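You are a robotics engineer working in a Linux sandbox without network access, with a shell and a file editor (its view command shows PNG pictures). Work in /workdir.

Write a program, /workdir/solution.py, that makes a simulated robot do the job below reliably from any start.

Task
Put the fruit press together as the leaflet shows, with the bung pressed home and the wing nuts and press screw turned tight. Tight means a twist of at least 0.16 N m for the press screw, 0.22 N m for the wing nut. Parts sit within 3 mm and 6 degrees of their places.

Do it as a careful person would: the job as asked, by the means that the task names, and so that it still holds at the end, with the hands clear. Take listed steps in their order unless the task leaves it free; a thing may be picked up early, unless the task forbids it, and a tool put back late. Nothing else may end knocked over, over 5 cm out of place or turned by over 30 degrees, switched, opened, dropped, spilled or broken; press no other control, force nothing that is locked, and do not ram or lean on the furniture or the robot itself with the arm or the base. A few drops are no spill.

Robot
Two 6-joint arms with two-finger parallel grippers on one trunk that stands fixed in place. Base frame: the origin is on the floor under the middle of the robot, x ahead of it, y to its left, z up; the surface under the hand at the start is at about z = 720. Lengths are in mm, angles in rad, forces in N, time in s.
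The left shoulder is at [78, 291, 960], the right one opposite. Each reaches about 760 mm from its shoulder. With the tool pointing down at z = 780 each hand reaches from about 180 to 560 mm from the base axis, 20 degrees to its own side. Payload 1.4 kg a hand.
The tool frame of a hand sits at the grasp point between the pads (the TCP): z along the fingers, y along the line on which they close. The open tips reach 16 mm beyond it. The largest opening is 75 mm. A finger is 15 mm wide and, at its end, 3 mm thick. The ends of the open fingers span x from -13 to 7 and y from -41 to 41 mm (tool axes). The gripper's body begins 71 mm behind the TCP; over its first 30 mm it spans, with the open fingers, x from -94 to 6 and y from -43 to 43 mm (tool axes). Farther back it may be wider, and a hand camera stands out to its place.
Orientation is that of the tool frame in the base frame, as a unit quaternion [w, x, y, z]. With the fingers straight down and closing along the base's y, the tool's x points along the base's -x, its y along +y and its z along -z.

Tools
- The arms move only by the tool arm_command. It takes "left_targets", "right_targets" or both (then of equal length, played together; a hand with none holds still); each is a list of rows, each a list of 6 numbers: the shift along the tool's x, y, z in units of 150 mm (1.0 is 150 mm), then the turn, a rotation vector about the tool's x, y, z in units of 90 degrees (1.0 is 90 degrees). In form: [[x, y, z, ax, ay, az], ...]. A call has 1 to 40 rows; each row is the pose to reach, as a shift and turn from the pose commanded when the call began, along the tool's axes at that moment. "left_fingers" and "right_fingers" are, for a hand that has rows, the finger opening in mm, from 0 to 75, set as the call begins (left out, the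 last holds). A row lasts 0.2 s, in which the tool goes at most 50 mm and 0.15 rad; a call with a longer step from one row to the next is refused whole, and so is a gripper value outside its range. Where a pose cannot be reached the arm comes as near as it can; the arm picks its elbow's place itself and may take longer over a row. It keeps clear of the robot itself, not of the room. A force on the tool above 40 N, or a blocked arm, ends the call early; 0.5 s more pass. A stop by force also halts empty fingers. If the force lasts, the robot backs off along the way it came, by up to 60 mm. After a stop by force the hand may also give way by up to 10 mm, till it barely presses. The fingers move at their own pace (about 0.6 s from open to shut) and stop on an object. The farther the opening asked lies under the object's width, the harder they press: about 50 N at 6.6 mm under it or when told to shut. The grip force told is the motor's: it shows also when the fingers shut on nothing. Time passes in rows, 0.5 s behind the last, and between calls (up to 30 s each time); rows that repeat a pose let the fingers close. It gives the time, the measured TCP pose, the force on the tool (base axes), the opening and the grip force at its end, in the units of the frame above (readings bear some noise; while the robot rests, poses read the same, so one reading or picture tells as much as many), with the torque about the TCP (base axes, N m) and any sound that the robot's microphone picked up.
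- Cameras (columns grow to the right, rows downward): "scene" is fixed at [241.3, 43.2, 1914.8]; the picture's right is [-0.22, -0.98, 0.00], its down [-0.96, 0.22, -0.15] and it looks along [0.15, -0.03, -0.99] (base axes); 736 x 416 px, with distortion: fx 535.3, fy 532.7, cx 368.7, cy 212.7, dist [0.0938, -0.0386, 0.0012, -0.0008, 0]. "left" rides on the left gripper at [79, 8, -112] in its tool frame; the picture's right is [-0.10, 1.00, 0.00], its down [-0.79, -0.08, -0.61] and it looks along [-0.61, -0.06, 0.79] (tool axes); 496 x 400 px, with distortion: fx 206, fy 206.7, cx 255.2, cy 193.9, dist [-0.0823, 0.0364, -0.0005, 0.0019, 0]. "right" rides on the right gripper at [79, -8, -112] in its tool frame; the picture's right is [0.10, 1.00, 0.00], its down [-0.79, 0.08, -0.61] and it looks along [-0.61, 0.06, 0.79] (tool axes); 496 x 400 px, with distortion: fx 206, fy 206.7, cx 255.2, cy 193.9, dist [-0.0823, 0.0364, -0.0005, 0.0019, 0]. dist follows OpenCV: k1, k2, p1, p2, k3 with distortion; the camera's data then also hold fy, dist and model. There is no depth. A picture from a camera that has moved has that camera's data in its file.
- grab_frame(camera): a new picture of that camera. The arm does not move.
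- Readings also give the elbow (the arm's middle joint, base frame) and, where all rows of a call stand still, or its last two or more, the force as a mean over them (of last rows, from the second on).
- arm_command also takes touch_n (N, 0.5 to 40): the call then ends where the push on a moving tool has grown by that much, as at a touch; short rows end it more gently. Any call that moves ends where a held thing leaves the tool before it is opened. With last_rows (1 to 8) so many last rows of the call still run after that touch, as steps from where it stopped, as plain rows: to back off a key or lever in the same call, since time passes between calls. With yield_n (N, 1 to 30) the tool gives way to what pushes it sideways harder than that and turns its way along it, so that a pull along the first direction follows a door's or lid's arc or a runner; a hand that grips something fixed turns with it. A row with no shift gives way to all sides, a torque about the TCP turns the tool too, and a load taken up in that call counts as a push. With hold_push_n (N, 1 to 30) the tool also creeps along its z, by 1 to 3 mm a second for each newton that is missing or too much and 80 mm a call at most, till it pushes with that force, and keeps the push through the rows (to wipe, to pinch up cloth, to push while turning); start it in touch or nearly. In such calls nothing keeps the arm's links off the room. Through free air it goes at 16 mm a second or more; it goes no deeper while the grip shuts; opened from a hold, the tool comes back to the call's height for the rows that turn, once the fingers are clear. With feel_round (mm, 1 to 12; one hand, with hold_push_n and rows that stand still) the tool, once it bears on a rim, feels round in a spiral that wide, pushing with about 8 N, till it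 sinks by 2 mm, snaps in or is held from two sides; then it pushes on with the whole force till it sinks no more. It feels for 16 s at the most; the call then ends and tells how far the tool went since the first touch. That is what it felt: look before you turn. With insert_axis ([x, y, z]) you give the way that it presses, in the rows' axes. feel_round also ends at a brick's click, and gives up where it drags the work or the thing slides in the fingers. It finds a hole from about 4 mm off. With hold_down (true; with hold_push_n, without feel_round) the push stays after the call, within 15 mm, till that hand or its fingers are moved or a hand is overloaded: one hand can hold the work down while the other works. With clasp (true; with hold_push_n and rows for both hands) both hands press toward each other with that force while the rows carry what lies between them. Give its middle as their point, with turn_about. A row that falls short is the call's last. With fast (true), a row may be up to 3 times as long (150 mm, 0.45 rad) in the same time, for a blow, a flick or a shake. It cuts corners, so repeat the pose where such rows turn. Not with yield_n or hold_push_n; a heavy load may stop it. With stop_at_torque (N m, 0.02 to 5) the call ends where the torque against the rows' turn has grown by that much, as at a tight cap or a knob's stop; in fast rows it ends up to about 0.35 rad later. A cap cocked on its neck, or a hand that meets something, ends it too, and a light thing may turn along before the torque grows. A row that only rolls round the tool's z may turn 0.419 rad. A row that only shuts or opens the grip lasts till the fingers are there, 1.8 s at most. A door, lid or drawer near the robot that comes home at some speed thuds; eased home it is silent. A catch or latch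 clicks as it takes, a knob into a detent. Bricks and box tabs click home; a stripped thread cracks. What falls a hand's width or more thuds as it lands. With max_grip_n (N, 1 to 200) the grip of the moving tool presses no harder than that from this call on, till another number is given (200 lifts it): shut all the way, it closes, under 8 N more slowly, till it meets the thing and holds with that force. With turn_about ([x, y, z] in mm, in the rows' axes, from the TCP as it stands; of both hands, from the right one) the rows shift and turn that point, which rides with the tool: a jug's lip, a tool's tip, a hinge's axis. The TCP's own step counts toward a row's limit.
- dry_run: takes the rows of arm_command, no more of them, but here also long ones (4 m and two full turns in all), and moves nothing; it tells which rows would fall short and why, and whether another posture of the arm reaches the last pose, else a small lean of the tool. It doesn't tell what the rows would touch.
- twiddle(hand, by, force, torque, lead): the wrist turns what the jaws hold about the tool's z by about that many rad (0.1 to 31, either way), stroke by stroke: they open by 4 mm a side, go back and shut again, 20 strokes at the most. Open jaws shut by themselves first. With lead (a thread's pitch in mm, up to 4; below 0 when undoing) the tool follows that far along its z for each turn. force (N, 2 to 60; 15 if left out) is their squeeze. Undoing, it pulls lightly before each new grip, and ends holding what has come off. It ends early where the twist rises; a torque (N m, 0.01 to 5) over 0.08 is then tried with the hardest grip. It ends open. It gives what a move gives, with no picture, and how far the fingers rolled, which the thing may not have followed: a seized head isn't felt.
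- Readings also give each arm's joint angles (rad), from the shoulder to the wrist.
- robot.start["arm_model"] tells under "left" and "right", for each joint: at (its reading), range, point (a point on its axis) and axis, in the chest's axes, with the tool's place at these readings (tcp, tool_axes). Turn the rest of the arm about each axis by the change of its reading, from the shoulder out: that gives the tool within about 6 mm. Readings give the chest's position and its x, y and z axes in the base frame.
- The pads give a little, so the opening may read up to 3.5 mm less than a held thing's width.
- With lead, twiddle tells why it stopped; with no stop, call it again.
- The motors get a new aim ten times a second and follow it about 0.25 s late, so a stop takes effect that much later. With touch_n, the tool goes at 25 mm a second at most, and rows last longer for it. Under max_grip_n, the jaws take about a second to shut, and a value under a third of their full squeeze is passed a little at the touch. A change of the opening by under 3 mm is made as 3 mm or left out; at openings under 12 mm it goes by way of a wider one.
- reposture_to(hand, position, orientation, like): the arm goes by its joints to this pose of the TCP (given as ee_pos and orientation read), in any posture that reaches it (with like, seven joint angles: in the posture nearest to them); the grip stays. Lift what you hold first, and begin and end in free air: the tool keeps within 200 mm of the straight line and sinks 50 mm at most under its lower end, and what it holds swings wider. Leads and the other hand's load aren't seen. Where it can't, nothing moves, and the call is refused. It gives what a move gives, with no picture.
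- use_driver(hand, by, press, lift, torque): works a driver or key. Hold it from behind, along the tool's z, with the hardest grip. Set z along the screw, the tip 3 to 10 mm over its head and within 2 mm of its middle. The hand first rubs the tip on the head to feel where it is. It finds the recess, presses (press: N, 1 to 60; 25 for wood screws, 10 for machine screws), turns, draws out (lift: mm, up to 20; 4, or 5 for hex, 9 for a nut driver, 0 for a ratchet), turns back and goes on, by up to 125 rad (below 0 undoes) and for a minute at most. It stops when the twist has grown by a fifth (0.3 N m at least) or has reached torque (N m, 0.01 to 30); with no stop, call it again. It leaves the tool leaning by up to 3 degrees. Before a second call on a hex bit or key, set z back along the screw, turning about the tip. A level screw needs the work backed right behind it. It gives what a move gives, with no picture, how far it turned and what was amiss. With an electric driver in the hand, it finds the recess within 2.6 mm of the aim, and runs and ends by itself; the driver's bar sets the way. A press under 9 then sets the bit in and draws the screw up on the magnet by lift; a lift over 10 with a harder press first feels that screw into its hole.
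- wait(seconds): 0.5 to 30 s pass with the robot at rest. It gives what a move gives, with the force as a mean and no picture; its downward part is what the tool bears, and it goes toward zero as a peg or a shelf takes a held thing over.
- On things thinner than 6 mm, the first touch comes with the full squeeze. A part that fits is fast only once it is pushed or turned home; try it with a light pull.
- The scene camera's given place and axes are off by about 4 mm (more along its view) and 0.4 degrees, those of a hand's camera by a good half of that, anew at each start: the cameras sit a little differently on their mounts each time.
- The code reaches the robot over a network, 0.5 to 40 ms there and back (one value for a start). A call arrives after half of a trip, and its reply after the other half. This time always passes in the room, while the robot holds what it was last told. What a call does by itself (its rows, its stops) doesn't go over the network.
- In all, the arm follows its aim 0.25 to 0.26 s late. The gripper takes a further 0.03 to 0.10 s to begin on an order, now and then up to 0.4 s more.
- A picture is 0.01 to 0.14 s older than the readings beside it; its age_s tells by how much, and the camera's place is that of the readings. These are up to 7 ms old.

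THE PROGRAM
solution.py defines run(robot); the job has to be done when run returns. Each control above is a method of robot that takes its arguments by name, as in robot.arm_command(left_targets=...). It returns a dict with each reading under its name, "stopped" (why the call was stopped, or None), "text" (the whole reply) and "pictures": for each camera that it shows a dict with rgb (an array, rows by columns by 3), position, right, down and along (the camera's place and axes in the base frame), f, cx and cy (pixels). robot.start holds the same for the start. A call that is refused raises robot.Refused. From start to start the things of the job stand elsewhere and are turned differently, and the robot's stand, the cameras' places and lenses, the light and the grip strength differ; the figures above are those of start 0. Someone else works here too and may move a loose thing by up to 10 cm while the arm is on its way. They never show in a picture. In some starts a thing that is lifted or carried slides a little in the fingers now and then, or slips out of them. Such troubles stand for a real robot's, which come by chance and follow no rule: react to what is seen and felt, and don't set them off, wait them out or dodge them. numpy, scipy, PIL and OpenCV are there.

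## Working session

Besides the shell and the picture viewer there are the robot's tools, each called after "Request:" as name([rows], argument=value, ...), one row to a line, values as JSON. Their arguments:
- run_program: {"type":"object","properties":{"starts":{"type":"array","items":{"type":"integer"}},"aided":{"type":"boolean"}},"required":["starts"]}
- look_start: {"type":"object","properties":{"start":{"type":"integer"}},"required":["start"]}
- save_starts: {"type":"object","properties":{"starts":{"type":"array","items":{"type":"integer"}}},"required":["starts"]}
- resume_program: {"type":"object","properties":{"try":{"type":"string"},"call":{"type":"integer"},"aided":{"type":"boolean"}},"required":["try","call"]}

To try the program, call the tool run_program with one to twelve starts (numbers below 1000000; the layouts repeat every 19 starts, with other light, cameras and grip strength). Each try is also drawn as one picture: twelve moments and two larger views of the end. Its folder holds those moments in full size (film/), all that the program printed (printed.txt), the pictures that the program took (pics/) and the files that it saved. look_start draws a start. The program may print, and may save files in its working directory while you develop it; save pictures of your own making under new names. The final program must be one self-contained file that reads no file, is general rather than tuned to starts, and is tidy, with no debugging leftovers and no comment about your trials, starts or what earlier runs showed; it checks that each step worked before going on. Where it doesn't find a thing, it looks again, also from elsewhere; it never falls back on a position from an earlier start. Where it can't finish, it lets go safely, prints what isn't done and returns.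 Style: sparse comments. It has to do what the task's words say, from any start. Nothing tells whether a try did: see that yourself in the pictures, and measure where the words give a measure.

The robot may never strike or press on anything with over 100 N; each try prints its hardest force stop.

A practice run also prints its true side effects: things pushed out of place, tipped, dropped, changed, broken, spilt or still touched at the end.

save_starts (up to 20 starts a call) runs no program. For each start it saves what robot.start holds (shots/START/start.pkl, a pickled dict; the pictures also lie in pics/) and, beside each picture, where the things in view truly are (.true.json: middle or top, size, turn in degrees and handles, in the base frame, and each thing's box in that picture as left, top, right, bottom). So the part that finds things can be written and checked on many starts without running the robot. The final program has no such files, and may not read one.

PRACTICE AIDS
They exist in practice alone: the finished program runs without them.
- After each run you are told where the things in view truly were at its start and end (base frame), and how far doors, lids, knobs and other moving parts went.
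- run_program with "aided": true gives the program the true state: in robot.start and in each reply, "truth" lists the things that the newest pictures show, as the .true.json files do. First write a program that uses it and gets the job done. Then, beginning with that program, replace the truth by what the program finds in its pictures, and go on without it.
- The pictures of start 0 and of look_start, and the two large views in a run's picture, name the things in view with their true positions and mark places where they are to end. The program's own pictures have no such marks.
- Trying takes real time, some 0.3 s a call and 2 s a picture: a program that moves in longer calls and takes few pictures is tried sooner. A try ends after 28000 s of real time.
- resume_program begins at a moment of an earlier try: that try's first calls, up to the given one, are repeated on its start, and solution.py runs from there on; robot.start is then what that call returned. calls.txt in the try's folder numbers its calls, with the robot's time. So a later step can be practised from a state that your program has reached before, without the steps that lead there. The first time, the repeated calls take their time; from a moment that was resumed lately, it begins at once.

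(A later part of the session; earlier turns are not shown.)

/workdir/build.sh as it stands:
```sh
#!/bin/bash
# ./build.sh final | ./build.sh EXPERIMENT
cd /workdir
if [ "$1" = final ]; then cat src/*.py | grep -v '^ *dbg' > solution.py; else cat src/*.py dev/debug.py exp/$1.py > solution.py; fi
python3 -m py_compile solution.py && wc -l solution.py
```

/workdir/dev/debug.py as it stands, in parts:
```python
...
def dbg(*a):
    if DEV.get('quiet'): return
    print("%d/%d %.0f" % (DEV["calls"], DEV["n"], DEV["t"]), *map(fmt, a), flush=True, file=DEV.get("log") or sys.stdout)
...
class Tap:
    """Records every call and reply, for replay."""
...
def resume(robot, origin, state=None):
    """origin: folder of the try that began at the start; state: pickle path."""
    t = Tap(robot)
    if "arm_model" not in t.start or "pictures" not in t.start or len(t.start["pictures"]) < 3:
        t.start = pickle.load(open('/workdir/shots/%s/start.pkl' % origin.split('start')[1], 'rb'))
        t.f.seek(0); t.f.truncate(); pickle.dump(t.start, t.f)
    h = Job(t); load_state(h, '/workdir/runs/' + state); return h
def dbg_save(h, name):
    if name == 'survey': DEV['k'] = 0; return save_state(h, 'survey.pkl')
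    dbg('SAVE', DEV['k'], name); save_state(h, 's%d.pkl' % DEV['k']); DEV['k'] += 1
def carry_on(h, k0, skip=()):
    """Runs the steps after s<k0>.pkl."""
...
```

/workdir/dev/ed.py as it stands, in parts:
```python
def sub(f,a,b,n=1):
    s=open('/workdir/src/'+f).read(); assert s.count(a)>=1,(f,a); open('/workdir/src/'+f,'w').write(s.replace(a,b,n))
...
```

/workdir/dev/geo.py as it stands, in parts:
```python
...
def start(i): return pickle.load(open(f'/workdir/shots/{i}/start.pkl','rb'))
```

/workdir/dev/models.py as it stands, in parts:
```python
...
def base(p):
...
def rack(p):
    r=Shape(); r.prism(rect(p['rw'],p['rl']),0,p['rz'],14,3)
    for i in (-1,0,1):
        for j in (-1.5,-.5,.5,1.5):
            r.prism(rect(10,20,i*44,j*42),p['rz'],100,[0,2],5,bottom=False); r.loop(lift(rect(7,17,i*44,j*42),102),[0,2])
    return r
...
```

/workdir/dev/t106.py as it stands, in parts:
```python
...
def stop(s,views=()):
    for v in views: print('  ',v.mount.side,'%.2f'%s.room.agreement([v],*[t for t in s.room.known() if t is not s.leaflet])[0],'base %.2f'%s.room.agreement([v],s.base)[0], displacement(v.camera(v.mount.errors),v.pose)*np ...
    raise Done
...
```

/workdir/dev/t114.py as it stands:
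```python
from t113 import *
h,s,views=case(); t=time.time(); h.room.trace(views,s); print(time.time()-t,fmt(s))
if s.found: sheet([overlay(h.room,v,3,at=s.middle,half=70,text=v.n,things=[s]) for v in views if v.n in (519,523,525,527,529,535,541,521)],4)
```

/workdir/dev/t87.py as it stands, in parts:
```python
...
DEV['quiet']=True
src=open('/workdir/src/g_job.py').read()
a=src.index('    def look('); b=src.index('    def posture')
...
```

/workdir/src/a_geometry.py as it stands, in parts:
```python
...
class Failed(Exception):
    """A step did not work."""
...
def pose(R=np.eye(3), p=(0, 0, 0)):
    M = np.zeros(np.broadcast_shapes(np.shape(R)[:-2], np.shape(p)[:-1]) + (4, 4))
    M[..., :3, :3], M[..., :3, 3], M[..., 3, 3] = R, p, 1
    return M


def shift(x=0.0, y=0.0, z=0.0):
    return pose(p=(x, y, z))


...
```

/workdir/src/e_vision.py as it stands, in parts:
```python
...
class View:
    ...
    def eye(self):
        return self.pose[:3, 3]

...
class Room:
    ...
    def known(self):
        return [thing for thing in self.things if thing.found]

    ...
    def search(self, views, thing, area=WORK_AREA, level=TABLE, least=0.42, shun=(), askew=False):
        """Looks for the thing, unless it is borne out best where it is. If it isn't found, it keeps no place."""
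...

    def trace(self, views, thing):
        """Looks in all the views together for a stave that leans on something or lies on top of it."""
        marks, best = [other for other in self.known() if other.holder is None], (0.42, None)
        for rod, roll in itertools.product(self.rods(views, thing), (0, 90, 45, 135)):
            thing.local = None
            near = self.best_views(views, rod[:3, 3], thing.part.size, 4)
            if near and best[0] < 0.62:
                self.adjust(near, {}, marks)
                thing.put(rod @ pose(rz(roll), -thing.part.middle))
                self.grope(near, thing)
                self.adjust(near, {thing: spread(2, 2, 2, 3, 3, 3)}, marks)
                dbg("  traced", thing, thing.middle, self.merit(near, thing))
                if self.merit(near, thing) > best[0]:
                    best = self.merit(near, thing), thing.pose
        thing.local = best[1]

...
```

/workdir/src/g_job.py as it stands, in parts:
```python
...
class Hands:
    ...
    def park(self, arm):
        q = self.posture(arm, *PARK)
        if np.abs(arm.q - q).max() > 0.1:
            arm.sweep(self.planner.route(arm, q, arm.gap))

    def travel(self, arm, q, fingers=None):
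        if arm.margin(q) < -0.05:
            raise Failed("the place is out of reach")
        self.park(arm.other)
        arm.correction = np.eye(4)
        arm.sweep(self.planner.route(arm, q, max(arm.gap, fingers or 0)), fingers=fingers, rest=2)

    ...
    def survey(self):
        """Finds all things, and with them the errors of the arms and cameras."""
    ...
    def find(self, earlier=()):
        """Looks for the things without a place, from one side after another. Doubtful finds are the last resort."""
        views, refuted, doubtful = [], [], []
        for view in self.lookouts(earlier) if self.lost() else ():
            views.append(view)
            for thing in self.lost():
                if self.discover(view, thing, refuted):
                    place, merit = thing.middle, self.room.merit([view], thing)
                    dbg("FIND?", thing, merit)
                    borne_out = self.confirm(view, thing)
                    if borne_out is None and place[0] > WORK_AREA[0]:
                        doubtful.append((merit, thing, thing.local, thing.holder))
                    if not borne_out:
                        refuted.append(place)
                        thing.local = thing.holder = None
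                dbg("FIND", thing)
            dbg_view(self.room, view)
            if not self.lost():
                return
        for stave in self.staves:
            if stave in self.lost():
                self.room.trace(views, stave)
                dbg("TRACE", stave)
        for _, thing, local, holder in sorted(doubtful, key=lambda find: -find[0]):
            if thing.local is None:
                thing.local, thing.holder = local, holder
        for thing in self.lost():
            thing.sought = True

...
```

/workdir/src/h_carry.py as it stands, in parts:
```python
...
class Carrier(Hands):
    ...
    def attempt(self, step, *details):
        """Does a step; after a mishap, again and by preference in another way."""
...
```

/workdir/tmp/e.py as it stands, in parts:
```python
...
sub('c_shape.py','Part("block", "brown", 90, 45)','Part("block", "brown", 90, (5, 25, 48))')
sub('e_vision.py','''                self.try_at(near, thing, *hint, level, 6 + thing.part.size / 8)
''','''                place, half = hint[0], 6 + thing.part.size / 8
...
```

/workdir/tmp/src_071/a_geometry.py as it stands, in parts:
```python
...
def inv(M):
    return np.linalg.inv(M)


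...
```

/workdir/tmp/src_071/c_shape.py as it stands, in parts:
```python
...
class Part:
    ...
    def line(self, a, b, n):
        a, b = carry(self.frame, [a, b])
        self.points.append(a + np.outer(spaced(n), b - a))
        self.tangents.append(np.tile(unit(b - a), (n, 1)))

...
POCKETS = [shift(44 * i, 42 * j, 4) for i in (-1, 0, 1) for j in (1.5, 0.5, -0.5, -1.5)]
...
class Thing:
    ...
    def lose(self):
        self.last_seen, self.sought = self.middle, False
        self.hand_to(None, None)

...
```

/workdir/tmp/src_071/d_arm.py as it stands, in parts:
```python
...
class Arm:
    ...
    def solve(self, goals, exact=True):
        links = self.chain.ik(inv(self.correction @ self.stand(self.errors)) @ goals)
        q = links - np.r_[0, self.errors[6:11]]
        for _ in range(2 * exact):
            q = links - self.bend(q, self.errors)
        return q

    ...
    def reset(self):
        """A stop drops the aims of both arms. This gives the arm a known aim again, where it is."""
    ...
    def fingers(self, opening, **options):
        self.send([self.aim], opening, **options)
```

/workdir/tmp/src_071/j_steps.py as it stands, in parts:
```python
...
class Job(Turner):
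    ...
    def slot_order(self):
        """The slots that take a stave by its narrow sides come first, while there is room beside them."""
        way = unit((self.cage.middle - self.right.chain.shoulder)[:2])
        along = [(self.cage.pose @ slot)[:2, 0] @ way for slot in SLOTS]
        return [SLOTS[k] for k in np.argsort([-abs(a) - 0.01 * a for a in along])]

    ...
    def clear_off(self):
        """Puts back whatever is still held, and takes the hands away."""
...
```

```bash
cd /workdir && cat > /tmp/edit3.py <<'E'
from ed import *
sub('e_vision.py','''    def trace(self, views, thing):''','''    def trace(self, views, thing, marks):''')
sub('e_vision.py','''        marks, best = [other for other in self.known() if other.holder is None], (0.42, None)
''','''        best = (0.42, None)
''')
sub('g_job.py','self.room.trace(views, stave)','self.room.trace(views, stave, [self.base, self.rack])')
E
PYTHONPATH=dev python3 /tmp/edit3.py && sed -i 's/trace(views,s)/trace(views,s,[h.base,h.rack])/' dev/t114.py && (cd dev; python3 t114.py); for e in 12 13 14; do echo "-- e$e"; cat exp/e$e.py; done; cat dev/ev.sh; grep -h "STOPPED" runs/0[5-7]*/log.txt | cut -d' ' -f4-14 | sed 's/[0-9.]\+/N/g' | sort | uniq -c | sort -rn | head
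```

```text
398/82 650   rod [ 437.19 -217.23  740.  ] 20.00 67.50 0.66
398/82 650   rod [ 429.19 -221.23  748.  ] 20.00 52.50 0.63
398/82 650   rod [ 437.19 -213.23  752.  ] 10.00 52.50 0.62
398/82 650   rod [ 441.19 -225.23  732.  ] 10.00 75.00 0.61
398/82 650   traced stave[390.4 -230.6 730.8 yaw -0.1 slant 73.1] [ 436.33 -221.32  745.08] 0.70
2.1159744262695312 stave[390.4 -230.6 730.8 yaw -0.1 slant 73.1]
-- e12

def run(robot):
    h = resume(robot, ORIGIN, ORIGIN + '/s15.pkl'); rng = np.random.default_rng(2)
    old = h.off_centre
    def spy(ram):
        e = old(ram)
        T = DEV.get('truth') or []
        T = T if isinstance(T, list) else list(T.values())
        dbg('TRUTH', [(t['name'], t.get('centre')) for t in T if any(k in t['name'] for k in ('ram', 'cage', 'base'))], 'base', h.base)
        return e
    h.off_centre = spy
    h.attempt(h.fit_ram); dbg('DONE')
    for i in range(2):
        ram = h.ram; off = rz(rng.uniform(0, 360)) @ [4, 0, 0]
        goals = [Stop(pose(rz(yaw), off + (0, 0, FLOOR + 20)), h.base, 78) for yaw in (0, 120, 240)]
        _, arm, grasp, width, stop = h.planner.plan(ram, goals, (), upright_hand)
        h.grip(arm, ram, grasp, width); goal = pose(p=(stop.where - ram.pose)[:3, 3] * [1, 1, 0]) @ arm.pose
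        arm.line(shift(z=4) @ arm.pose, 4, free=False); arm.settle(shift(z=4) @ goal, 0.6, arm.foot); arm.line(goal, 4, free=False)
        h.release(arm, stop, sure=True); dbg('DISPLACED', off)
        h.attempt(h.fit_ram); dbg('DONE')
    h.clear_off()
ORIGIN = '058_start33'
-- e13

def run(robot):
    arms = [Arm(robot, s) for s in ("left", "right")]
    arms[0].other, arms[1].other = arms[1], arms[0]
    for a in arms:
        a.sweep([a.chain.ik(pose(pointing(a.sign * PARK[1], PARK[2]), np.multiply(PARK[0], [1, a.sign, 1])))])
    rng, out = np.random.default_rng(1), []
    t0 = time.time()
    while len(out) < 360 and time.time() - t0 < 500:
        a = arms[len(out) % 2]
        M = pose(rz(rng.uniform(-180, 180)) @ rx(rng.uniform(-40, 40)) @ pointing(0, rng.uniform(-40, 55)),
                 (rng.uniform(330, 450), a.sign * rng.uniform(-280, 560), 725 + 330 * rng.uniform() ** 2))
        goals = pose(p=np.outer(np.arange(36) * -6.0, [1, 0, 0])) @ M
        q = a.chain.ik(goals)
        ok = np.cumprod(a.margin(q) > 0.05).sum()
        if ok < 12: continue
        B = a.balls(q[ok - 1], 20.0)
        B = B[:-13].tolist() + B[-8:].tolist()
        if min(b[0] - b[3] for b in B) > 150: continue
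        goals, q = goals[:ok], q[:ok]
        lead = a.chain.fk(np.linspace(a.aim, q[0], 5)[1:-1])
        rows = offset(inv(a.chain.fk(a.aim)) @ np.r_[lead, goals]) / np.repeat([150, np.pi / 2], 3)
        try:
            r = robot.dry_run(**{a.side + "_targets": rows.tolist()})
        except robot.Refused as e:
            print("refused", e); continue
        out.append((a.side, q, {k: v for k, v in r.items() if k != "pictures"}))
        if len(out) < 4: print(ok, r["text"][:900])
    pickle.dump((robot.start, out), open("probe.pkl", "wb"))
    print(len(out), time.time() - t0)
-- e14

def run(robot):
    h = Job(Tap(robot)); h.survey(); dbg_save(h, 'survey')
    rng = np.random.default_rng(int(abs(robot.start['left_ee_pos'][0]) * 10))
    def drop(thing, dx, dy, z):
        x, y = h.base.pose[:2, 3] + [dx, dy]
        goals = [Stop(pose(rz(yaw), (x, y, TABLE + z))) for yaw in rng.uniform(0, 360, 3)]
        arm, stop, goal = h.bring(thing, goals)
        arm.fingers(arm.gap + 25); arm.cargo = None; thing.lose(); dbg('DROPPED', thing.part.name, stop.where)
        arm.line(shift(z=40) @ arm.pose, 15, free=False)
    try:
        h.attempt(h.fit_bung); dbg_save(h, 'bung')
        h.attempt(drop, h.strainer, -rng.uniform(40, 90), rng.uniform(-50, 50), 100); h.attempt(h.fit_strainer); dbg_save(h, 'strainer')
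        h.attempt(drop, h.cage, -rng.uniform(10, 110), rng.uniform(-15, 15), 100); h.attempt(h.fit_cage); dbg_save(h, 'cage')
        h.attempt(drop, h.ram, -rng.uniform(110, 150), rng.uniform(-100, 100), 135); h.attempt(h.fit_ram); dbg_save(h, 'ram')
        h.attempt(drop, h.beam, -rng.uniform(130, 170), rng.uniform(-100, 100), 150); h.attempt(h.fit_beam); dbg_save(h, 'beam')
        print('done')
    except Exception as e: print('stopped', e)
    h.clear_off()
#!/bin/bash
# ev.sh RUN : events of each start
for d in /workdir/runs/$1_start*; do echo "== $(basename $d)"; grep 'FAILED\|STOPPED\|MAKE\|RAKE\|CRASH' $d/log.txt | grep -v 'the arm was stopped' | sed 's/stopped in row [0-9]* //; s/; the commanded.*//' | cut -c1-110 | head -30
echo -n "screw "; grep 'gauge press screw' $d/log.txt | sed 's/.*\[[-0-9.]* [-0-9.]* \([0-9.]*\) yaw \([-0-9.]*\).*/\1(\2)/' | head -8| tr '\n' ' '; echo -n " nuts "; grep -B4 'SAVE \(19\|20\)' $d/log.txt | grep twist | awk '{printf "%s ", $5}'; echo; done
     23 stopped in row N (left hand): the held thing left the
     21 None ["row N (row N: the arm would meet the robot's
     15 stopped in row N (right hand): the held thing left the
      6 stopped in row N (right hand): the force on the tool
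      1 stopped in row N (right hand): the arm was blocked (forearm
      1 stopped in row N (left hand): the arm was blocked (forearm
```

```bash
cd /workdir && python3 - <<'E'
import glob,re
for f in sorted(glob.glob('runs/0[5-7]*/log.txt')):
    L=open(f).read().split('\n'); cur=None
    for i,l in enumerate(L):
        m=re.search(r' plan (\S+ ?\D*?) \d',l)
        if m: cur=m.group(1)
        if 'SLOT' in l: cur='stave'
        if 'held thing left' in l:
            prev=[x for x in L[:i] if 'weigh' not in x][-1]
            nxt=next((x for x in L[i:] if re.search(r' FIND [^\[]*\[\d',x)),'')
            print(f[5:16],cur,'|',' '.join(l.split()[4:7]),'| after',' '.join(prev.split()[2:4]),'|',' '.join(nxt.split()[3:]))
E
```

```text
050_start1/ wing nut | in row 5 | after gap 10.60 | wing nut[384.6 276.4 728.5 yaw 65.6 slant 89.8]
050_start1/ wing nut | in row 6 | after gap 38.90 | wing nut[355.7 152.2 720.0 yaw 25.6 slant 0.0]
051_start2/ wing nut | in row 9 | after gap 13.70 | wing nut[385.2 249.3 728.3 yaw -17.0 slant 90.0]
052_start15 wing nut | in row 6 | after gap 38.90 | wing nut[365.8 -327.2 728.4 yaw 86.3 slant 89.8]
052_start16 basket cage | in row 8 | after gap 16.70 | basket cage[485.6 288.6 720.4 yaw 152.0 slant 0.0]
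053_start0/ wing nut | in row 5 | after settled [1.81 | wing nut[390.1 408.2 733.6 yaw 61.3 slant 124.9]
053_start0/ wing nut | in row 10 | after gap 37.80 | wing nut[295.0 -197.3 733.5 yaw 44.6 slant 125.0]
055_start20 strainer disc | in row 8 | after gap 32.70 | strainer disc[356.5 304.6 720.0 yaw -2.6 slant 0.0]
055_start20 strainer disc | in row 9 | after gap 31.60 | strainer disc[366.0 327.4 719.8 yaw -3.2 slant 0.0]
055_start27 wing nut | in row 4 | after gap 20.30 | wing nut[527.0 -16.3 728.4 yaw -54.7 slant 91.0]
055_start27 press screw | in row 9 | after gap 20.90 | press screw[388.7 -218.9 723.5 yaw 105.6 slant 0.2]
056_start28 wing nut | in row 4 | after settled [ | wing nut[361.7 -209.0 720.1 yaw 38.1 slant 0.0]
056_start29 basket cage | in row 8 | after gap 16.80 | basket cage[539.9 383.8 720.8 yaw -78.1 slant 0.0]
056_start30 wing nut | in row 11 | after gap 38.90 | wing nut[362.1 467.6 720.0 yaw 62.3 slant 0.0]
058_start33 bung | in row 4 | after gap 14.70 | bung[434.7 12.8 754.9 yaw -23.2 slant 90.0]
058_start35 wing nut | in row 20 | after gap 10.40 | wing nut[418.2 157.3 733.6 yaw -22.4 slant 124.9]
061_start3/ basket cage | in row 7 | after gap 17.00 | basket cage[527.8 386.6 721.3 yaw -2.6 slant 0.0]
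065_start40 bung | in row 23 | after gap 15.60 | bung[265.1 -36.1 745.1 yaw -48.3 slant 90.0]
065_start40 basket cage | in row 6 | after gap 16.70 | basket cage[518.8 384.9 720.3 yaw 6.2 slant 0.0]
065_start42 wing nut | in row 4 | after in hand | wing nut[334.4 134.2 720.0 yaw -9.9 slant 0.0]
065_start43 wing nut | in row 9 | after gap 37.40 | wing nut[345.0 486.7 733.5 yaw -170.8 slant 125.0]
066_start46 press ram | in row 8 | after gap 28.70 | press ram[439.1 296.1 720.0 yaw 0.2 slant 0.0]
066_start46 wing nut | in row 3 | after settled [ | wing nut[346.2 440.2 720.0 yaw 52.8 slant 0.0]
066_start50 wing nut | in row 4 | after gap 19.80 | wing nut[718.9 -108.2 733.5 yaw 142.6 slant 125.3]
066_start50 wing nut | in row 5 | after settled [2.47 | wing nut[335.3 -227.1 733.6 yaw -1.5 slant 125.0]
066_start50 wing nut | in row 5 | after settled [0.76 | wing nut[414.4 -229.9 733.5 yaw 60.0 slant 125.0]
067_start53 cross beam | in row 9 | after gap 31.90 | cross beam[353.4 43.6 720.2 yaw 97.9 slant 0.0]
067_start53 cross beam | in row 6 | after gap 31.70 | cross beam[359.1 43.1 720.1 yaw 100.0 slant 0.0]
068_start61 press screw | in row 3 | after plan press | 
069_start62 wing nut | in row 21 | after gap 33.10 | wing nut[347.6 -176.2 733.5 yaw 155.8 slant 125.0]
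069_start62 cross beam | in row 5 | after gap 31.70 | cross beam[370.7 56.7 721.4 yaw 67.4 slant 0.0]
069_start64 press screw | in row 4 | after plan press | 
069_start65 stave | in row 6 | after gap 19.10 | stave[585.2 -207.9 724.0 yaw -1.3 slant 0.2]
069_start65 wing nut | in row 7 | after gap 37.80 | wing nut[337.4 -101.5 720.1 yaw -11.9 slant 0.0]
069_start66 wing nut | in row 4 | after settled [-0.15 | wing nut[400.9 304.4 720.1 yaw 100.9 slant 0.0]
069_start67 stave | in row 16 | after gap 9.00 | stave[295.8 -17.0 725.0 yaw -11.4 slant 90.0]
070_start68 wing nut | in row 5 | after settled [1.37 | wing nut[356.8 435.5 733.6 yaw -12.7 slant 124.9]
070_start70 wing nut | in row 16 | after gap 37.80 | wing nut[462.7 -195.0 728.4 yaw -30.1 slant 89.7]
```

```bash
cd /workdir && cat > exp/e16.py <<'E'

def run(robot):
    h = resume(robot, '072_start80', '074_start80/s11.pkl')
    for a in h.arms:
        a.cargo = None; a.correction = np.eye(4); a.reset()
    for s, k in zip(h.staves[5:8], (2, 3, 7)): s.local = POCKETS[k]
    h.staves[7].lose()
    Job.fit_ram = lambda self: (_ for _ in ()).throw(KeyboardInterrupt())
    try: carry_on(h, 11)
    except KeyboardInterrupt: print('staves done'); h.clear_off()
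E
./build.sh e16
```

```text
2906 solution.py
```

Request:
resume_program(try="072_start80", call=471)

```text
start 80: the program ran to its end; ended at 1118 s after 207 calls; force stops 0; side effects: none; picture: runs/076_start80/film.png
truly, at the start (base frame, mm): strainer disc middle [349.0, 371.0, 730.0], turned -91.0 degrees; basket cage middle [533.0, 215.0, 756.0], turned 143.0 degrees; stave middle [496.0, -182.0, 773.0], turned 0.0 degrees; stave middle [496.0, -224.0, 773.0], turned 0.0 degrees; stave middle [496.0, -266.0, 773.0], turned 0.0 degrees; stave middle [496.0, -308.0, 773.0], turned 0.0 degrees; stave middle [540.0, -182.0, 773.0], turned 0.0 degrees; stave middle [540.0, -224.0, 773.0], turned 0.0 degrees; stave middle [540.0, -266.0, 773.0], turned 0.0 degrees; stave middle [540.0, -308.0, 773.0], turned 0.0 degrees; stave middle [584.0, -182.0, 773.0], turned 0.0 degrees; stave middle [584.0, -224.0, 773.0], turned 0.0 degrees; stave middle [584.0, -266.0, 773.0], turned 0.0 degrees; stave middle [584.0, -308.0, 773.0], turned 0.0 degrees; press ram middle [346.0, 218.0, 764.0], turned -96.0 degrees; cross beam middle [343.0, 1.0, 733.0], turned -74.0 degrees
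truly, at the end (base frame, mm): strainer disc middle [495.0, 9.0, 756.0], turned -87.0 degrees; basket cage middle [495.0, 9.0, 782.0], turned 90.0 degrees; stave middle [509.0, 64.0, 795.0], turned -105.0 degrees; stave middle [481.0, -44.0, 795.0], turned -105.0 degrees; stave middle [455.0, 49.0, 795.0], turned -45.0 degrees; stave middle [535.0, -31.0, 795.0], turned -45.0 degrees; stave middle [549.0, -5.0, 795.0], turned -15.0 degrees; stave middle [441.0, 24.0, 795.0], turned -15.0 degrees; stave middle [480.0, 63.0, 795.0], turned -75.0 degrees; stave middle [510.0, -45.0, 795.0], turned -75.0 degrees; stave middle [535.0, 50.0, 795.0], turned 45.0 degrees; stave middle [456.0, -30.0, 795.0], turned 45.0 degrees; stave middle [549.0, 24.0, 795.0], turned 15.0 degrees; stave middle [441.0, -5.0, 795.0], turned 15.0 degrees; press ram middle [346.0, 218.0, 764.0], turned -96.0 degrees; cross beam middle [343.0, 1.0, 733.0], turned -74.0 degrees
staves done
```

```bash
cd /workdir && grep -v "weigh\|guess\|camera\|try \|FIND stave\[?\|lower\|off \|hits" runs/076_start80/log.txt | cut -c1-170 | head -50; cat > exp/e17.py <<'E'

def run(robot):
    h = Job(Tap(robot)); h.survey(); dbg_save(h, 'survey')
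    rng = np.random.default_rng(int(abs(robot.start['left_ee_pos'][0]) * 10))
    approach, todo = h.approach, []
    def slipping(arm, stop):
        if todo and arm.cargo in h.staves:
            kind = todo.pop()
            top = shift(z=stop.rise) @ stop.where @ inv(arm.cargo.local)
            h.park(arm.other)
            if kind == 0: arm.line(pose(p=np.r_[rng.uniform(-25, 25, 2), 0]) @ arm.pose, 15)
            else:
                h.travel(arm, arm.solve(top))
                way = (h.rack.middle - h.base.middle) * [1, 1, 0]
                arm.line(pose(p=way * (rng.uniform(0.15, 0.7) if kind == 1 else 0) + np.r_[rng.uniform(-12, 12, 2), 0]) @ arm.pose, 15)
            dbg('DROPPED', kind, arm.cargo)
            arm.fingers(arm.gap + 8); arm.fingers(0)
            raise Failed('dropped')
        return approach(arm, stop)
    h.approach = slipping
    try:
        h.attempt(h.fit_cage); dbg_save(h, 'cage')
        for k, slot in enumerate(h.slot_order()[:9]):
            todo.append((k + int(robot.start['left_ee_pos'][0] * 10)) % 3)
            h.attempt(h.fit_stave, slot); dbg_save(h, 'stave')
        print('done')
    except Exception as e: print('stopped', e)
    h.clear_off()
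E
./build.sh e17
```

```text
438/99 833 FIND? stave[219.5 134.7 730.0 yaw 127.9 slant 90.0] 0.70
444/102 847   rod [ 441.19 -225.23  736.  ] 10.00 75.00 0.53
444/102 847   rod [ 433.19 -221.23  744.  ] 10.00 60.00 0.51
444/102 847   rod [ 429.19 -225.23  732.  ] 10.00 75.00 0.50
444/102 847   rod [ 445.19 -221.23  748.  ] 10.00 60.00 0.50
444/102 847   traced stave[392.0 -230.6 724.6 yaw -1.2 slant 71.5] [ 437.62 -221.76  740.19] 0.61
444/102 847   traced stave[388.2 -229.1 738.2 yaw 104.6 slant 80.4] [ 435.95 -221.67  746.42] 0.40
444/102 847   traced stave[389.8 -230.3 731.9 yaw 77.7 slant 74.2] [ 436.19 -221.88  745.19] 0.48
444/102 847   traced stave[392.4 -231.4 724.9 yaw 153.5 slant 70.9] [ 437.79 -222.3   740.86] 0.51
444/102 847   traced stave[392.2 -230.7 725.4 yaw 15.4 slant 70.6] [ 437.57 -221.91  741.69] 0.56
444/102 847   traced stave[389.6 -223.9 731.5 yaw 99.6 slant 76.5] [ 437.06 -219.38  742.87] 0.33
444/102 847   traced stave[391.0 -230.2 729.4 yaw 68.6 slant 72.0] [ 436.84 -221.82  744.5 ] 0.44
444/102 847   traced stave[389.9 -232.2 731.3 yaw 118.3 slant 76.6] [ 436.38 -221.61  742.7 ] 0.44
444/102 847   traced stave[392.3 -230.8 725.5 yaw 15.8 slant 70.6] [ 437.68 -221.92  741.75] 0.55
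444/102 847   traced stave[383.9 -236.2 720.0 yaw 101.3 slant 75.2] [ 430.34 -226.75  732.52] 0.21
444/102 847   traced stave[392.5 -230.7 726.6 yaw 44.0 slant 70.1] [ 437.66 -221.47  743.27] 0.46
444/102 847   traced stave[390.4 -232.1 732.1 yaw 120.6 slant 75.7] [ 436.74 -221.95  744.15] 0.39
444/102 847   traced stave[392.2 -230.8 725.4 yaw 15.7 slant 70.6] [ 437.6  -221.94  741.68] 0.55
444/102 847   traced stave[395.8 -229.2 728.7 yaw 100.3 slant 79.0] [ 443.59 -224.01  738.05] 0.35
444/102 847   traced stave[392.4 -230.4 727.2 yaw 50.8 slant 70.3] [ 437.6  -221.48  743.71] 0.46
444/102 847   traced stave[389.9 -232.1 731.3 yaw 118.1 slant 76.6] [ 436.38 -221.6   742.66] 0.44
444/102 847 TRACE stave[392.0 -230.6 724.6 yaw -1.2 slant 71.5]
444/102 847 plan stave 11.93 carries 3 right tilts (hd 10 tilt 24) (hd 100 tilt 5) width 20 to [328.8 -248.4 725.0 yaw 88.7 slant 90.0]
444/102 847 plan stave 11.93 carries 3 right tilts (hd 10 tilt 24) (hd 100 tilt 5) width 20 to [328.8 -248.4 725.0 yaw 88.7 slant 90.0]
447/103 871   spot stave[392.7 -230.9 724.6 yaw -1.0 slant 71.5] 0.50 28 0.63
449/104 874   spot stave[393.7 -230.0 724.6 yaw -1.6 slant 71.5] 0.62 31 0.61
451/104 877   at grasp [-0.21 -0.22  0.07]
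452/104 878   gap 19.10 20 [-0.44 -0.   -0.22]
455/105 884   in hand [ 1.13  0.01 -0.19  0.52  0.37  0.05] 0.59 0.59 43
456/105 888   settled [1.55 1.2  0.05]
462/105 896 plan stave 7.49 carries 2 right tilts (hd 100 tilt -20) (hd 0 tilt 70) width 20 to [496.2 -183.6 724.2 yaw 0.5 slant 0.0]
464/106 899   spot stave[328.9 -251.6 725.0 yaw 88.9 slant 90.0] 0.68 41 0.38
466/107 901   spot stave[327.7 -251.1 725.0 yaw 88.6 slant 90.0] 0.66 41 0.64
469/107 905   at grasp [ 0.45 -0.39 -0.1 ]
470/107 906   on table [-0.   -0.69  1.37] 1.56
472/107 908   gap 19.10 20 [ 1.   -0.38  1.2 ]
475/108 916   in hand [-0.13  0.19 -0.55 -0.16  0.13  0.01] 0.68 0.68 36
477/109 919   in hand [ 0.06 -0.19 -0.2  -0.05  0.07  0.14] 0.60 0.61 36
481/109 924   settled [ 0.06  0.4  -0.12]
483/109 930   wiggle [  0.65  -0.18 -16.55] [ 3.   0.5 -1.3]
488/110 935 PLACED stave[497.0 -182.6 723.8 yaw -0.2 slant 0.6] [-0.03 -0.09 -0.3   0.01 -0.59 -0.08] 0.73 35
488/110 935 PLACED stave[497.0 -182.6 745.3 yaw -0.3 slant 0.3] [-0.03 -0.07 21.21 -0.03 -0.26 -0.16] 0.74 34
489/110 938 plan stave 3.86 carries 1 right tilts (hd 90 tilt 40) (hd 15 tilt 40) width 10 to [510.0 -44.3 753.2 yaw -74.8 slant 0.0]
491/111 942   spot stave[497.7 -182.7 724.1 yaw -0.6 slant 0.1] 0.44 32 0.64
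493/112 945   spot stave[497.0 -182.8 724.0 yaw -1.5 slant 0.6] 0.63 44 0.87
495/112 948   at grasp [-0.13  0.17  0.14]
496/112 949   gap 9.00 10 [-0.53  0.07 -0.17]
499/113 956   in hand [-0.07  0.01  0.09 -0.96  0.25  0.47] 0.49 0.49 43
501/114 958   in hand [-0.11  0.17  0.33 -0.13  0.36 -0.44] 0.79 0.67 42
503/114 960   settled [0.55 0.13 0.76]
2924 solution.py
```

Request:
run_program(starts=[1,2,3,6])

```text
start 1: the program ran to its end; ended at 301 s after 154 calls; force stops 0; side effects: none; picture: runs/077_start1/film.png
truly, at the start (base frame, mm): strainer disc middle [347.0, 308.0, 730.0], turned 49.0 degrees; basket cage middle [499.0, 201.0, 756.0], turned -90.0 degrees; stave middle [496.0, -232.0, 773.0], turned 0.0 degrees; stave middle [496.0, -274.0, 773.0], turned 0.0 degrees; stave middle [496.0, -316.0, 773.0], turned 0.0 degrees; stave middle [496.0, -358.0, 773.0], turned 0.0 degrees; stave middle [540.0, -232.0, 773.0], turned 0.0 degrees; stave middle [540.0, -274.0, 773.0], turned 0.0 degrees; stave middle [540.0, -316.0, 773.0], turned 0.0 degrees; stave middle [540.0, -358.0, 773.0], turned 0.0 degrees; stave middle [584.0, -232.0, 773.0], turned 0.0 degrees; stave middle [584.0, -274.0, 773.0], turned 0.0 degrees; stave middle [584.0, -316.0, 773.0], turned 0.0 degrees; stave middle [584.0, -358.0, 773.0], turned 0.0 degrees; press ram middle [335.0, 114.0, 764.0], turned -90.0 degrees; cross beam middle [409.0, -171.0, 733.0], turned -65.0 degrees
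truly, at the end (base frame, mm): strainer disc middle [347.0, 308.0, 730.0], turned 49.0 degrees; basket cage middle [495.0, -40.0, 782.0], turned -90.0 degrees; stave middle [496.0, -232.0, 773.0], turned 2.0 degrees; stave middle [496.0, -274.0, 773.0], turned 0.0 degrees; stave middle [496.0, -316.0, 773.0], turned 0.0 degrees; stave middle [496.0, -358.0, 773.0], turned 0.0 degrees; stave middle [540.0, -232.0, 773.0], turned 0.0 degrees; stave middle [540.0, -274.0, 773.0], turned 0.0 degrees; stave middle [540.0, -316.0, 773.0], turned 0.0 degrees; stave middle [540.0, -358.0, 773.0], turned 0.0 degrees; stave middle [648.0, -112.0, 725.0], turned -128.0 degrees; stave middle [584.0, -274.0, 773.0], turned 0.0 degrees; stave middle [584.0, -316.0, 773.0], turned 0.0 degrees; stave middle [584.0, -358.0, 773.0], turned 0.0 degrees; press ram middle [335.0, 114.0, 764.0], turned -90.0 degrees; cross beam middle [409.0, -171.0, 733.0], turned -65.0 degrees
stopped no way to take the stave

start 2: the program ran to its end; ended at 1836 s after 804 calls; force stops 0; side effects: none; picture: runs/077_start2/film.png
truly, at the start (base frame, mm): strainer disc middle [354.0, 331.0, 730.0], turned -166.0 degrees; basket cage middle [514.0, 386.0, 756.0], turned -174.0 degrees; stave middle [496.0, -132.0, 773.0], turned 0.0 degrees; stave middle [496.0, -174.0, 773.0], turned 0.0 degrees; stave middle [496.0, -216.0, 773.0], turned 0.0 degrees; stave middle [496.0, -258.0, 773.0], turned 0.0 degrees; stave middle [540.0, -132.0, 773.0], turned 0.0 degrees; stave middle [540.0, -174.0, 773.0], turned 0.0 degrees; stave middle [540.0, -216.0, 773.0], turned 0.0 degrees; stave middle [540.0, -258.0, 773.0], turned 0.0 degrees; stave middle [584.0, -132.0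, 773.0], turned 0.0 degrees; stave middle [584.0, -174.0, 773.0], turned 0.0 degrees; stave middle [584.0, -216.0, 773.0], turned 0.0 degrees; stave middle [584.0, -258.0, 773.0], turned 0.0 degrees; press ram middle [403.0, 135.0, 764.0], turned 87.0 degrees; cross beam middle [283.0, 48.0, 733.0], turned -88.0 degrees
truly, at the end (base frame, mm): strainer disc middle [354.0, 331.0, 730.0], turned -166.0 degrees; basket cage middle [495.0, 60.0, 782.0], turned -90.0 degrees; stave middle [496.0, -132.0, 773.0], turned 0.0 degrees; stave middle [496.0, -174.0, 773.0], turned 0.0 degrees; stave middle [496.0, -216.0, 773.0], turned 0.0 degrees; stave middle [496.0, -258.0, 773.0], turned 0.0 degrees; stave middle [539.0, -132.0, 773.0], turned 0.0 degrees; stave middle [617.0, -27.0, 725.0], turned -85.0 degrees; stave middle [540.0, -216.0, 773.0], turned 0.0 degrees; stave middle [540.0, -258.0, 773.0], turned 0.0 degrees; stave middle [441.0, 45.0, 807.0], turned 14.0 degrees; stave middle [456.0, 21.0, 795.0], turned -135.0 degrees; stave middle [549.0, 75.0, 795.0], turned -165.0 degrees; stave middle [489.0, 64.0, 763.0], turned -63.0 degrees; press ram middle [403.0, 135.0, 764.0], turned 87.0 degrees; cross beam middle [283.0, 48.0, 733.0], turned -88.0 degrees
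stopped no way to take the stave

start 3: the program ran to its end; ended at 1411 s after 642 calls; force stops 0; side effects: none; picture: runs/077_start3/film.png
truly, at the start (base frame, mm): strainer disc middle [330.0, 464.0, 730.0], turned 4.0 degrees; basket cage middle [523.0, 385.0, 756.0], turned -17.0 degrees; stave middle [496.0, -82.0, 773.0], turned 0.0 degrees; stave middle [496.0, -124.0, 773.0], turned 0.0 degrees; stave middle [496.0, -166.0, 773.0], turned 0.0 degrees; stave middle [496.0, -208.0, 773.0], turned 0.0 degrees; stave middle [540.0, -82.0, 773.0], turned 0.0 degrees; stave middle [540.0, -124.0, 773.0], turned 0.0 degrees; stave middle [540.0, -166.0, 773.0], turned 0.0 degrees; stave middle [540.0, -208.0, 773.0], turned 0.0 degrees; stave middle [584.0, -82.0, 773.0], turned 0.0 degrees; stave middle [584.0, -124.0, 773.0], turned 0.0 degrees; stave middle [584.0, -166.0, 773.0], turned 0.0 degrees; stave middle [584.0, -208.0, 773.0], turned 0.0 degrees; press ram middle [356.0, 288.0, 764.0], turned -97.0 degrees; cross beam middle [311.0, 62.0, 733.0], turned 83.0 degrees
truly, at the end (base frame, mm): strainer disc middle [330.0, 464.0, 730.0], turned 4.0 degrees; basket cage middle [494.0, 110.0, 782.0], turned -90.0 degrees; stave middle [535.0, 149.0, 795.0], turned -135.0 degrees; stave middle [494.0, -124.0, 773.0], turned 0.0 degrees; stave middle [509.0, 164.0, 795.0], turned 75.0 degrees; stave middle [496.0, -208.0, 773.0], turned 0.0 degrees; stave middle [549.0, 124.0, 795.0], turned 15.0 degrees; stave middle [480.0, 56.0, 795.0], turned 75.0 degrees; stave middle [604.0, 81.0, 725.0], turned -85.0 degrees; stave middle [540.0, -208.0, 773.0], turned 0.0 degrees; stave middle [455.0, 70.0, 795.0], turned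 45.0 degrees; stave middle [440.0, 96.0, 795.0], turned 15.0 degrees; stave middle [584.0, -166.0, 773.0], turned 0.0 degrees; stave middle [584.0, -208.0, 773.0], turned 0.0 degrees; press ram middle [356.0, 288.0, 764.0], turned -97.0 degrees; cross beam middle [311.0, 62.0, 733.0], turned 83.0 degrees
stopped no way to take the stave

start 6: the program ran to its end; ended at 718 s after 330 calls; force stops 0; side effects: none; picture: runs/077_start6/film.png
truly, at the start (base frame, mm): strainer disc middle [378.0, 423.0, 730.0], turned 137.0 degrees; basket cage middle [536.0, 230.0, 756.0], turned 7.0 degrees; stave middle [496.0, -182.0, 773.0], turned 0.0 degrees; stave middle [496.0, -224.0, 773.0], turned 0.0 degrees; stave middle [496.0, -266.0, 773.0], turned 0.0 degrees; stave middle [496.0, -308.0, 773.0], turned 0.0 degrees; stave middle [540.0, -182.0, 773.0], turned 0.0 degrees; stave middle [540.0, -224.0, 773.0], turned 0.0 degrees; stave middle [540.0, -266.0, 773.0], turned 0.0 degrees; stave middle [540.0, -308.0, 773.0], turned 0.0 degrees; stave middle [584.0, -182.0, 773.0], turned 0.0 degrees; stave middle [584.0, -224.0, 773.0], turned 0.0 degrees; stave middle [584.0, -266.0, 773.0], turned 0.0 degrees; stave middle [584.0, -308.0, 773.0], turned 0.0 degrees; press ram middle [372.0, 222.0, 764.0], turned -110.0 degrees; cross beam middle [322.0, -2.0, 733.0], turned -76.0 degrees
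truly, at the end (base frame, mm): strainer disc middle [378.0, 423.0, 730.0], turned 137.0 degrees; basket cage middle [495.0, 10.0, 782.0], turned 90.0 degrees; stave middle [496.0, -182.0, 773.0], turned 0.0 degrees; stave middle [496.0, -224.0, 773.0], turned 0.0 degrees; stave middle [496.0, -266.0, 773.0], turned 0.0 degrees; stave middle [496.0, -308.0, 773.0], turned 0.0 degrees; stave middle [540.0, -182.0, 773.0], turned 0.0 degrees; stave middle [538.0, -224.0, 773.0], turned 0.0 degrees; stave middle [540.0, -266.0, 773.0], turned 0.0 degrees; stave middle [540.0, -308.0, 773.0], turned 0.0 degrees; stave middle [534.0, 50.0, 795.0], turned -135.0 degrees; stave middle [456.0, -31.0, 795.0], turned -135.0 degrees; stave middle [652.0, -40.0, 725.0], turned 7.0 degrees; stave middle [584.0, -308.0, 773.0], turned 0.0 degrees; press ram middle [372.0, 222.0, 764.0], turned -110.0 degrees; cross beam middle [322.0, -2.0, 733.0], turned -76.0 degrees
stopped no way to take the stave
```

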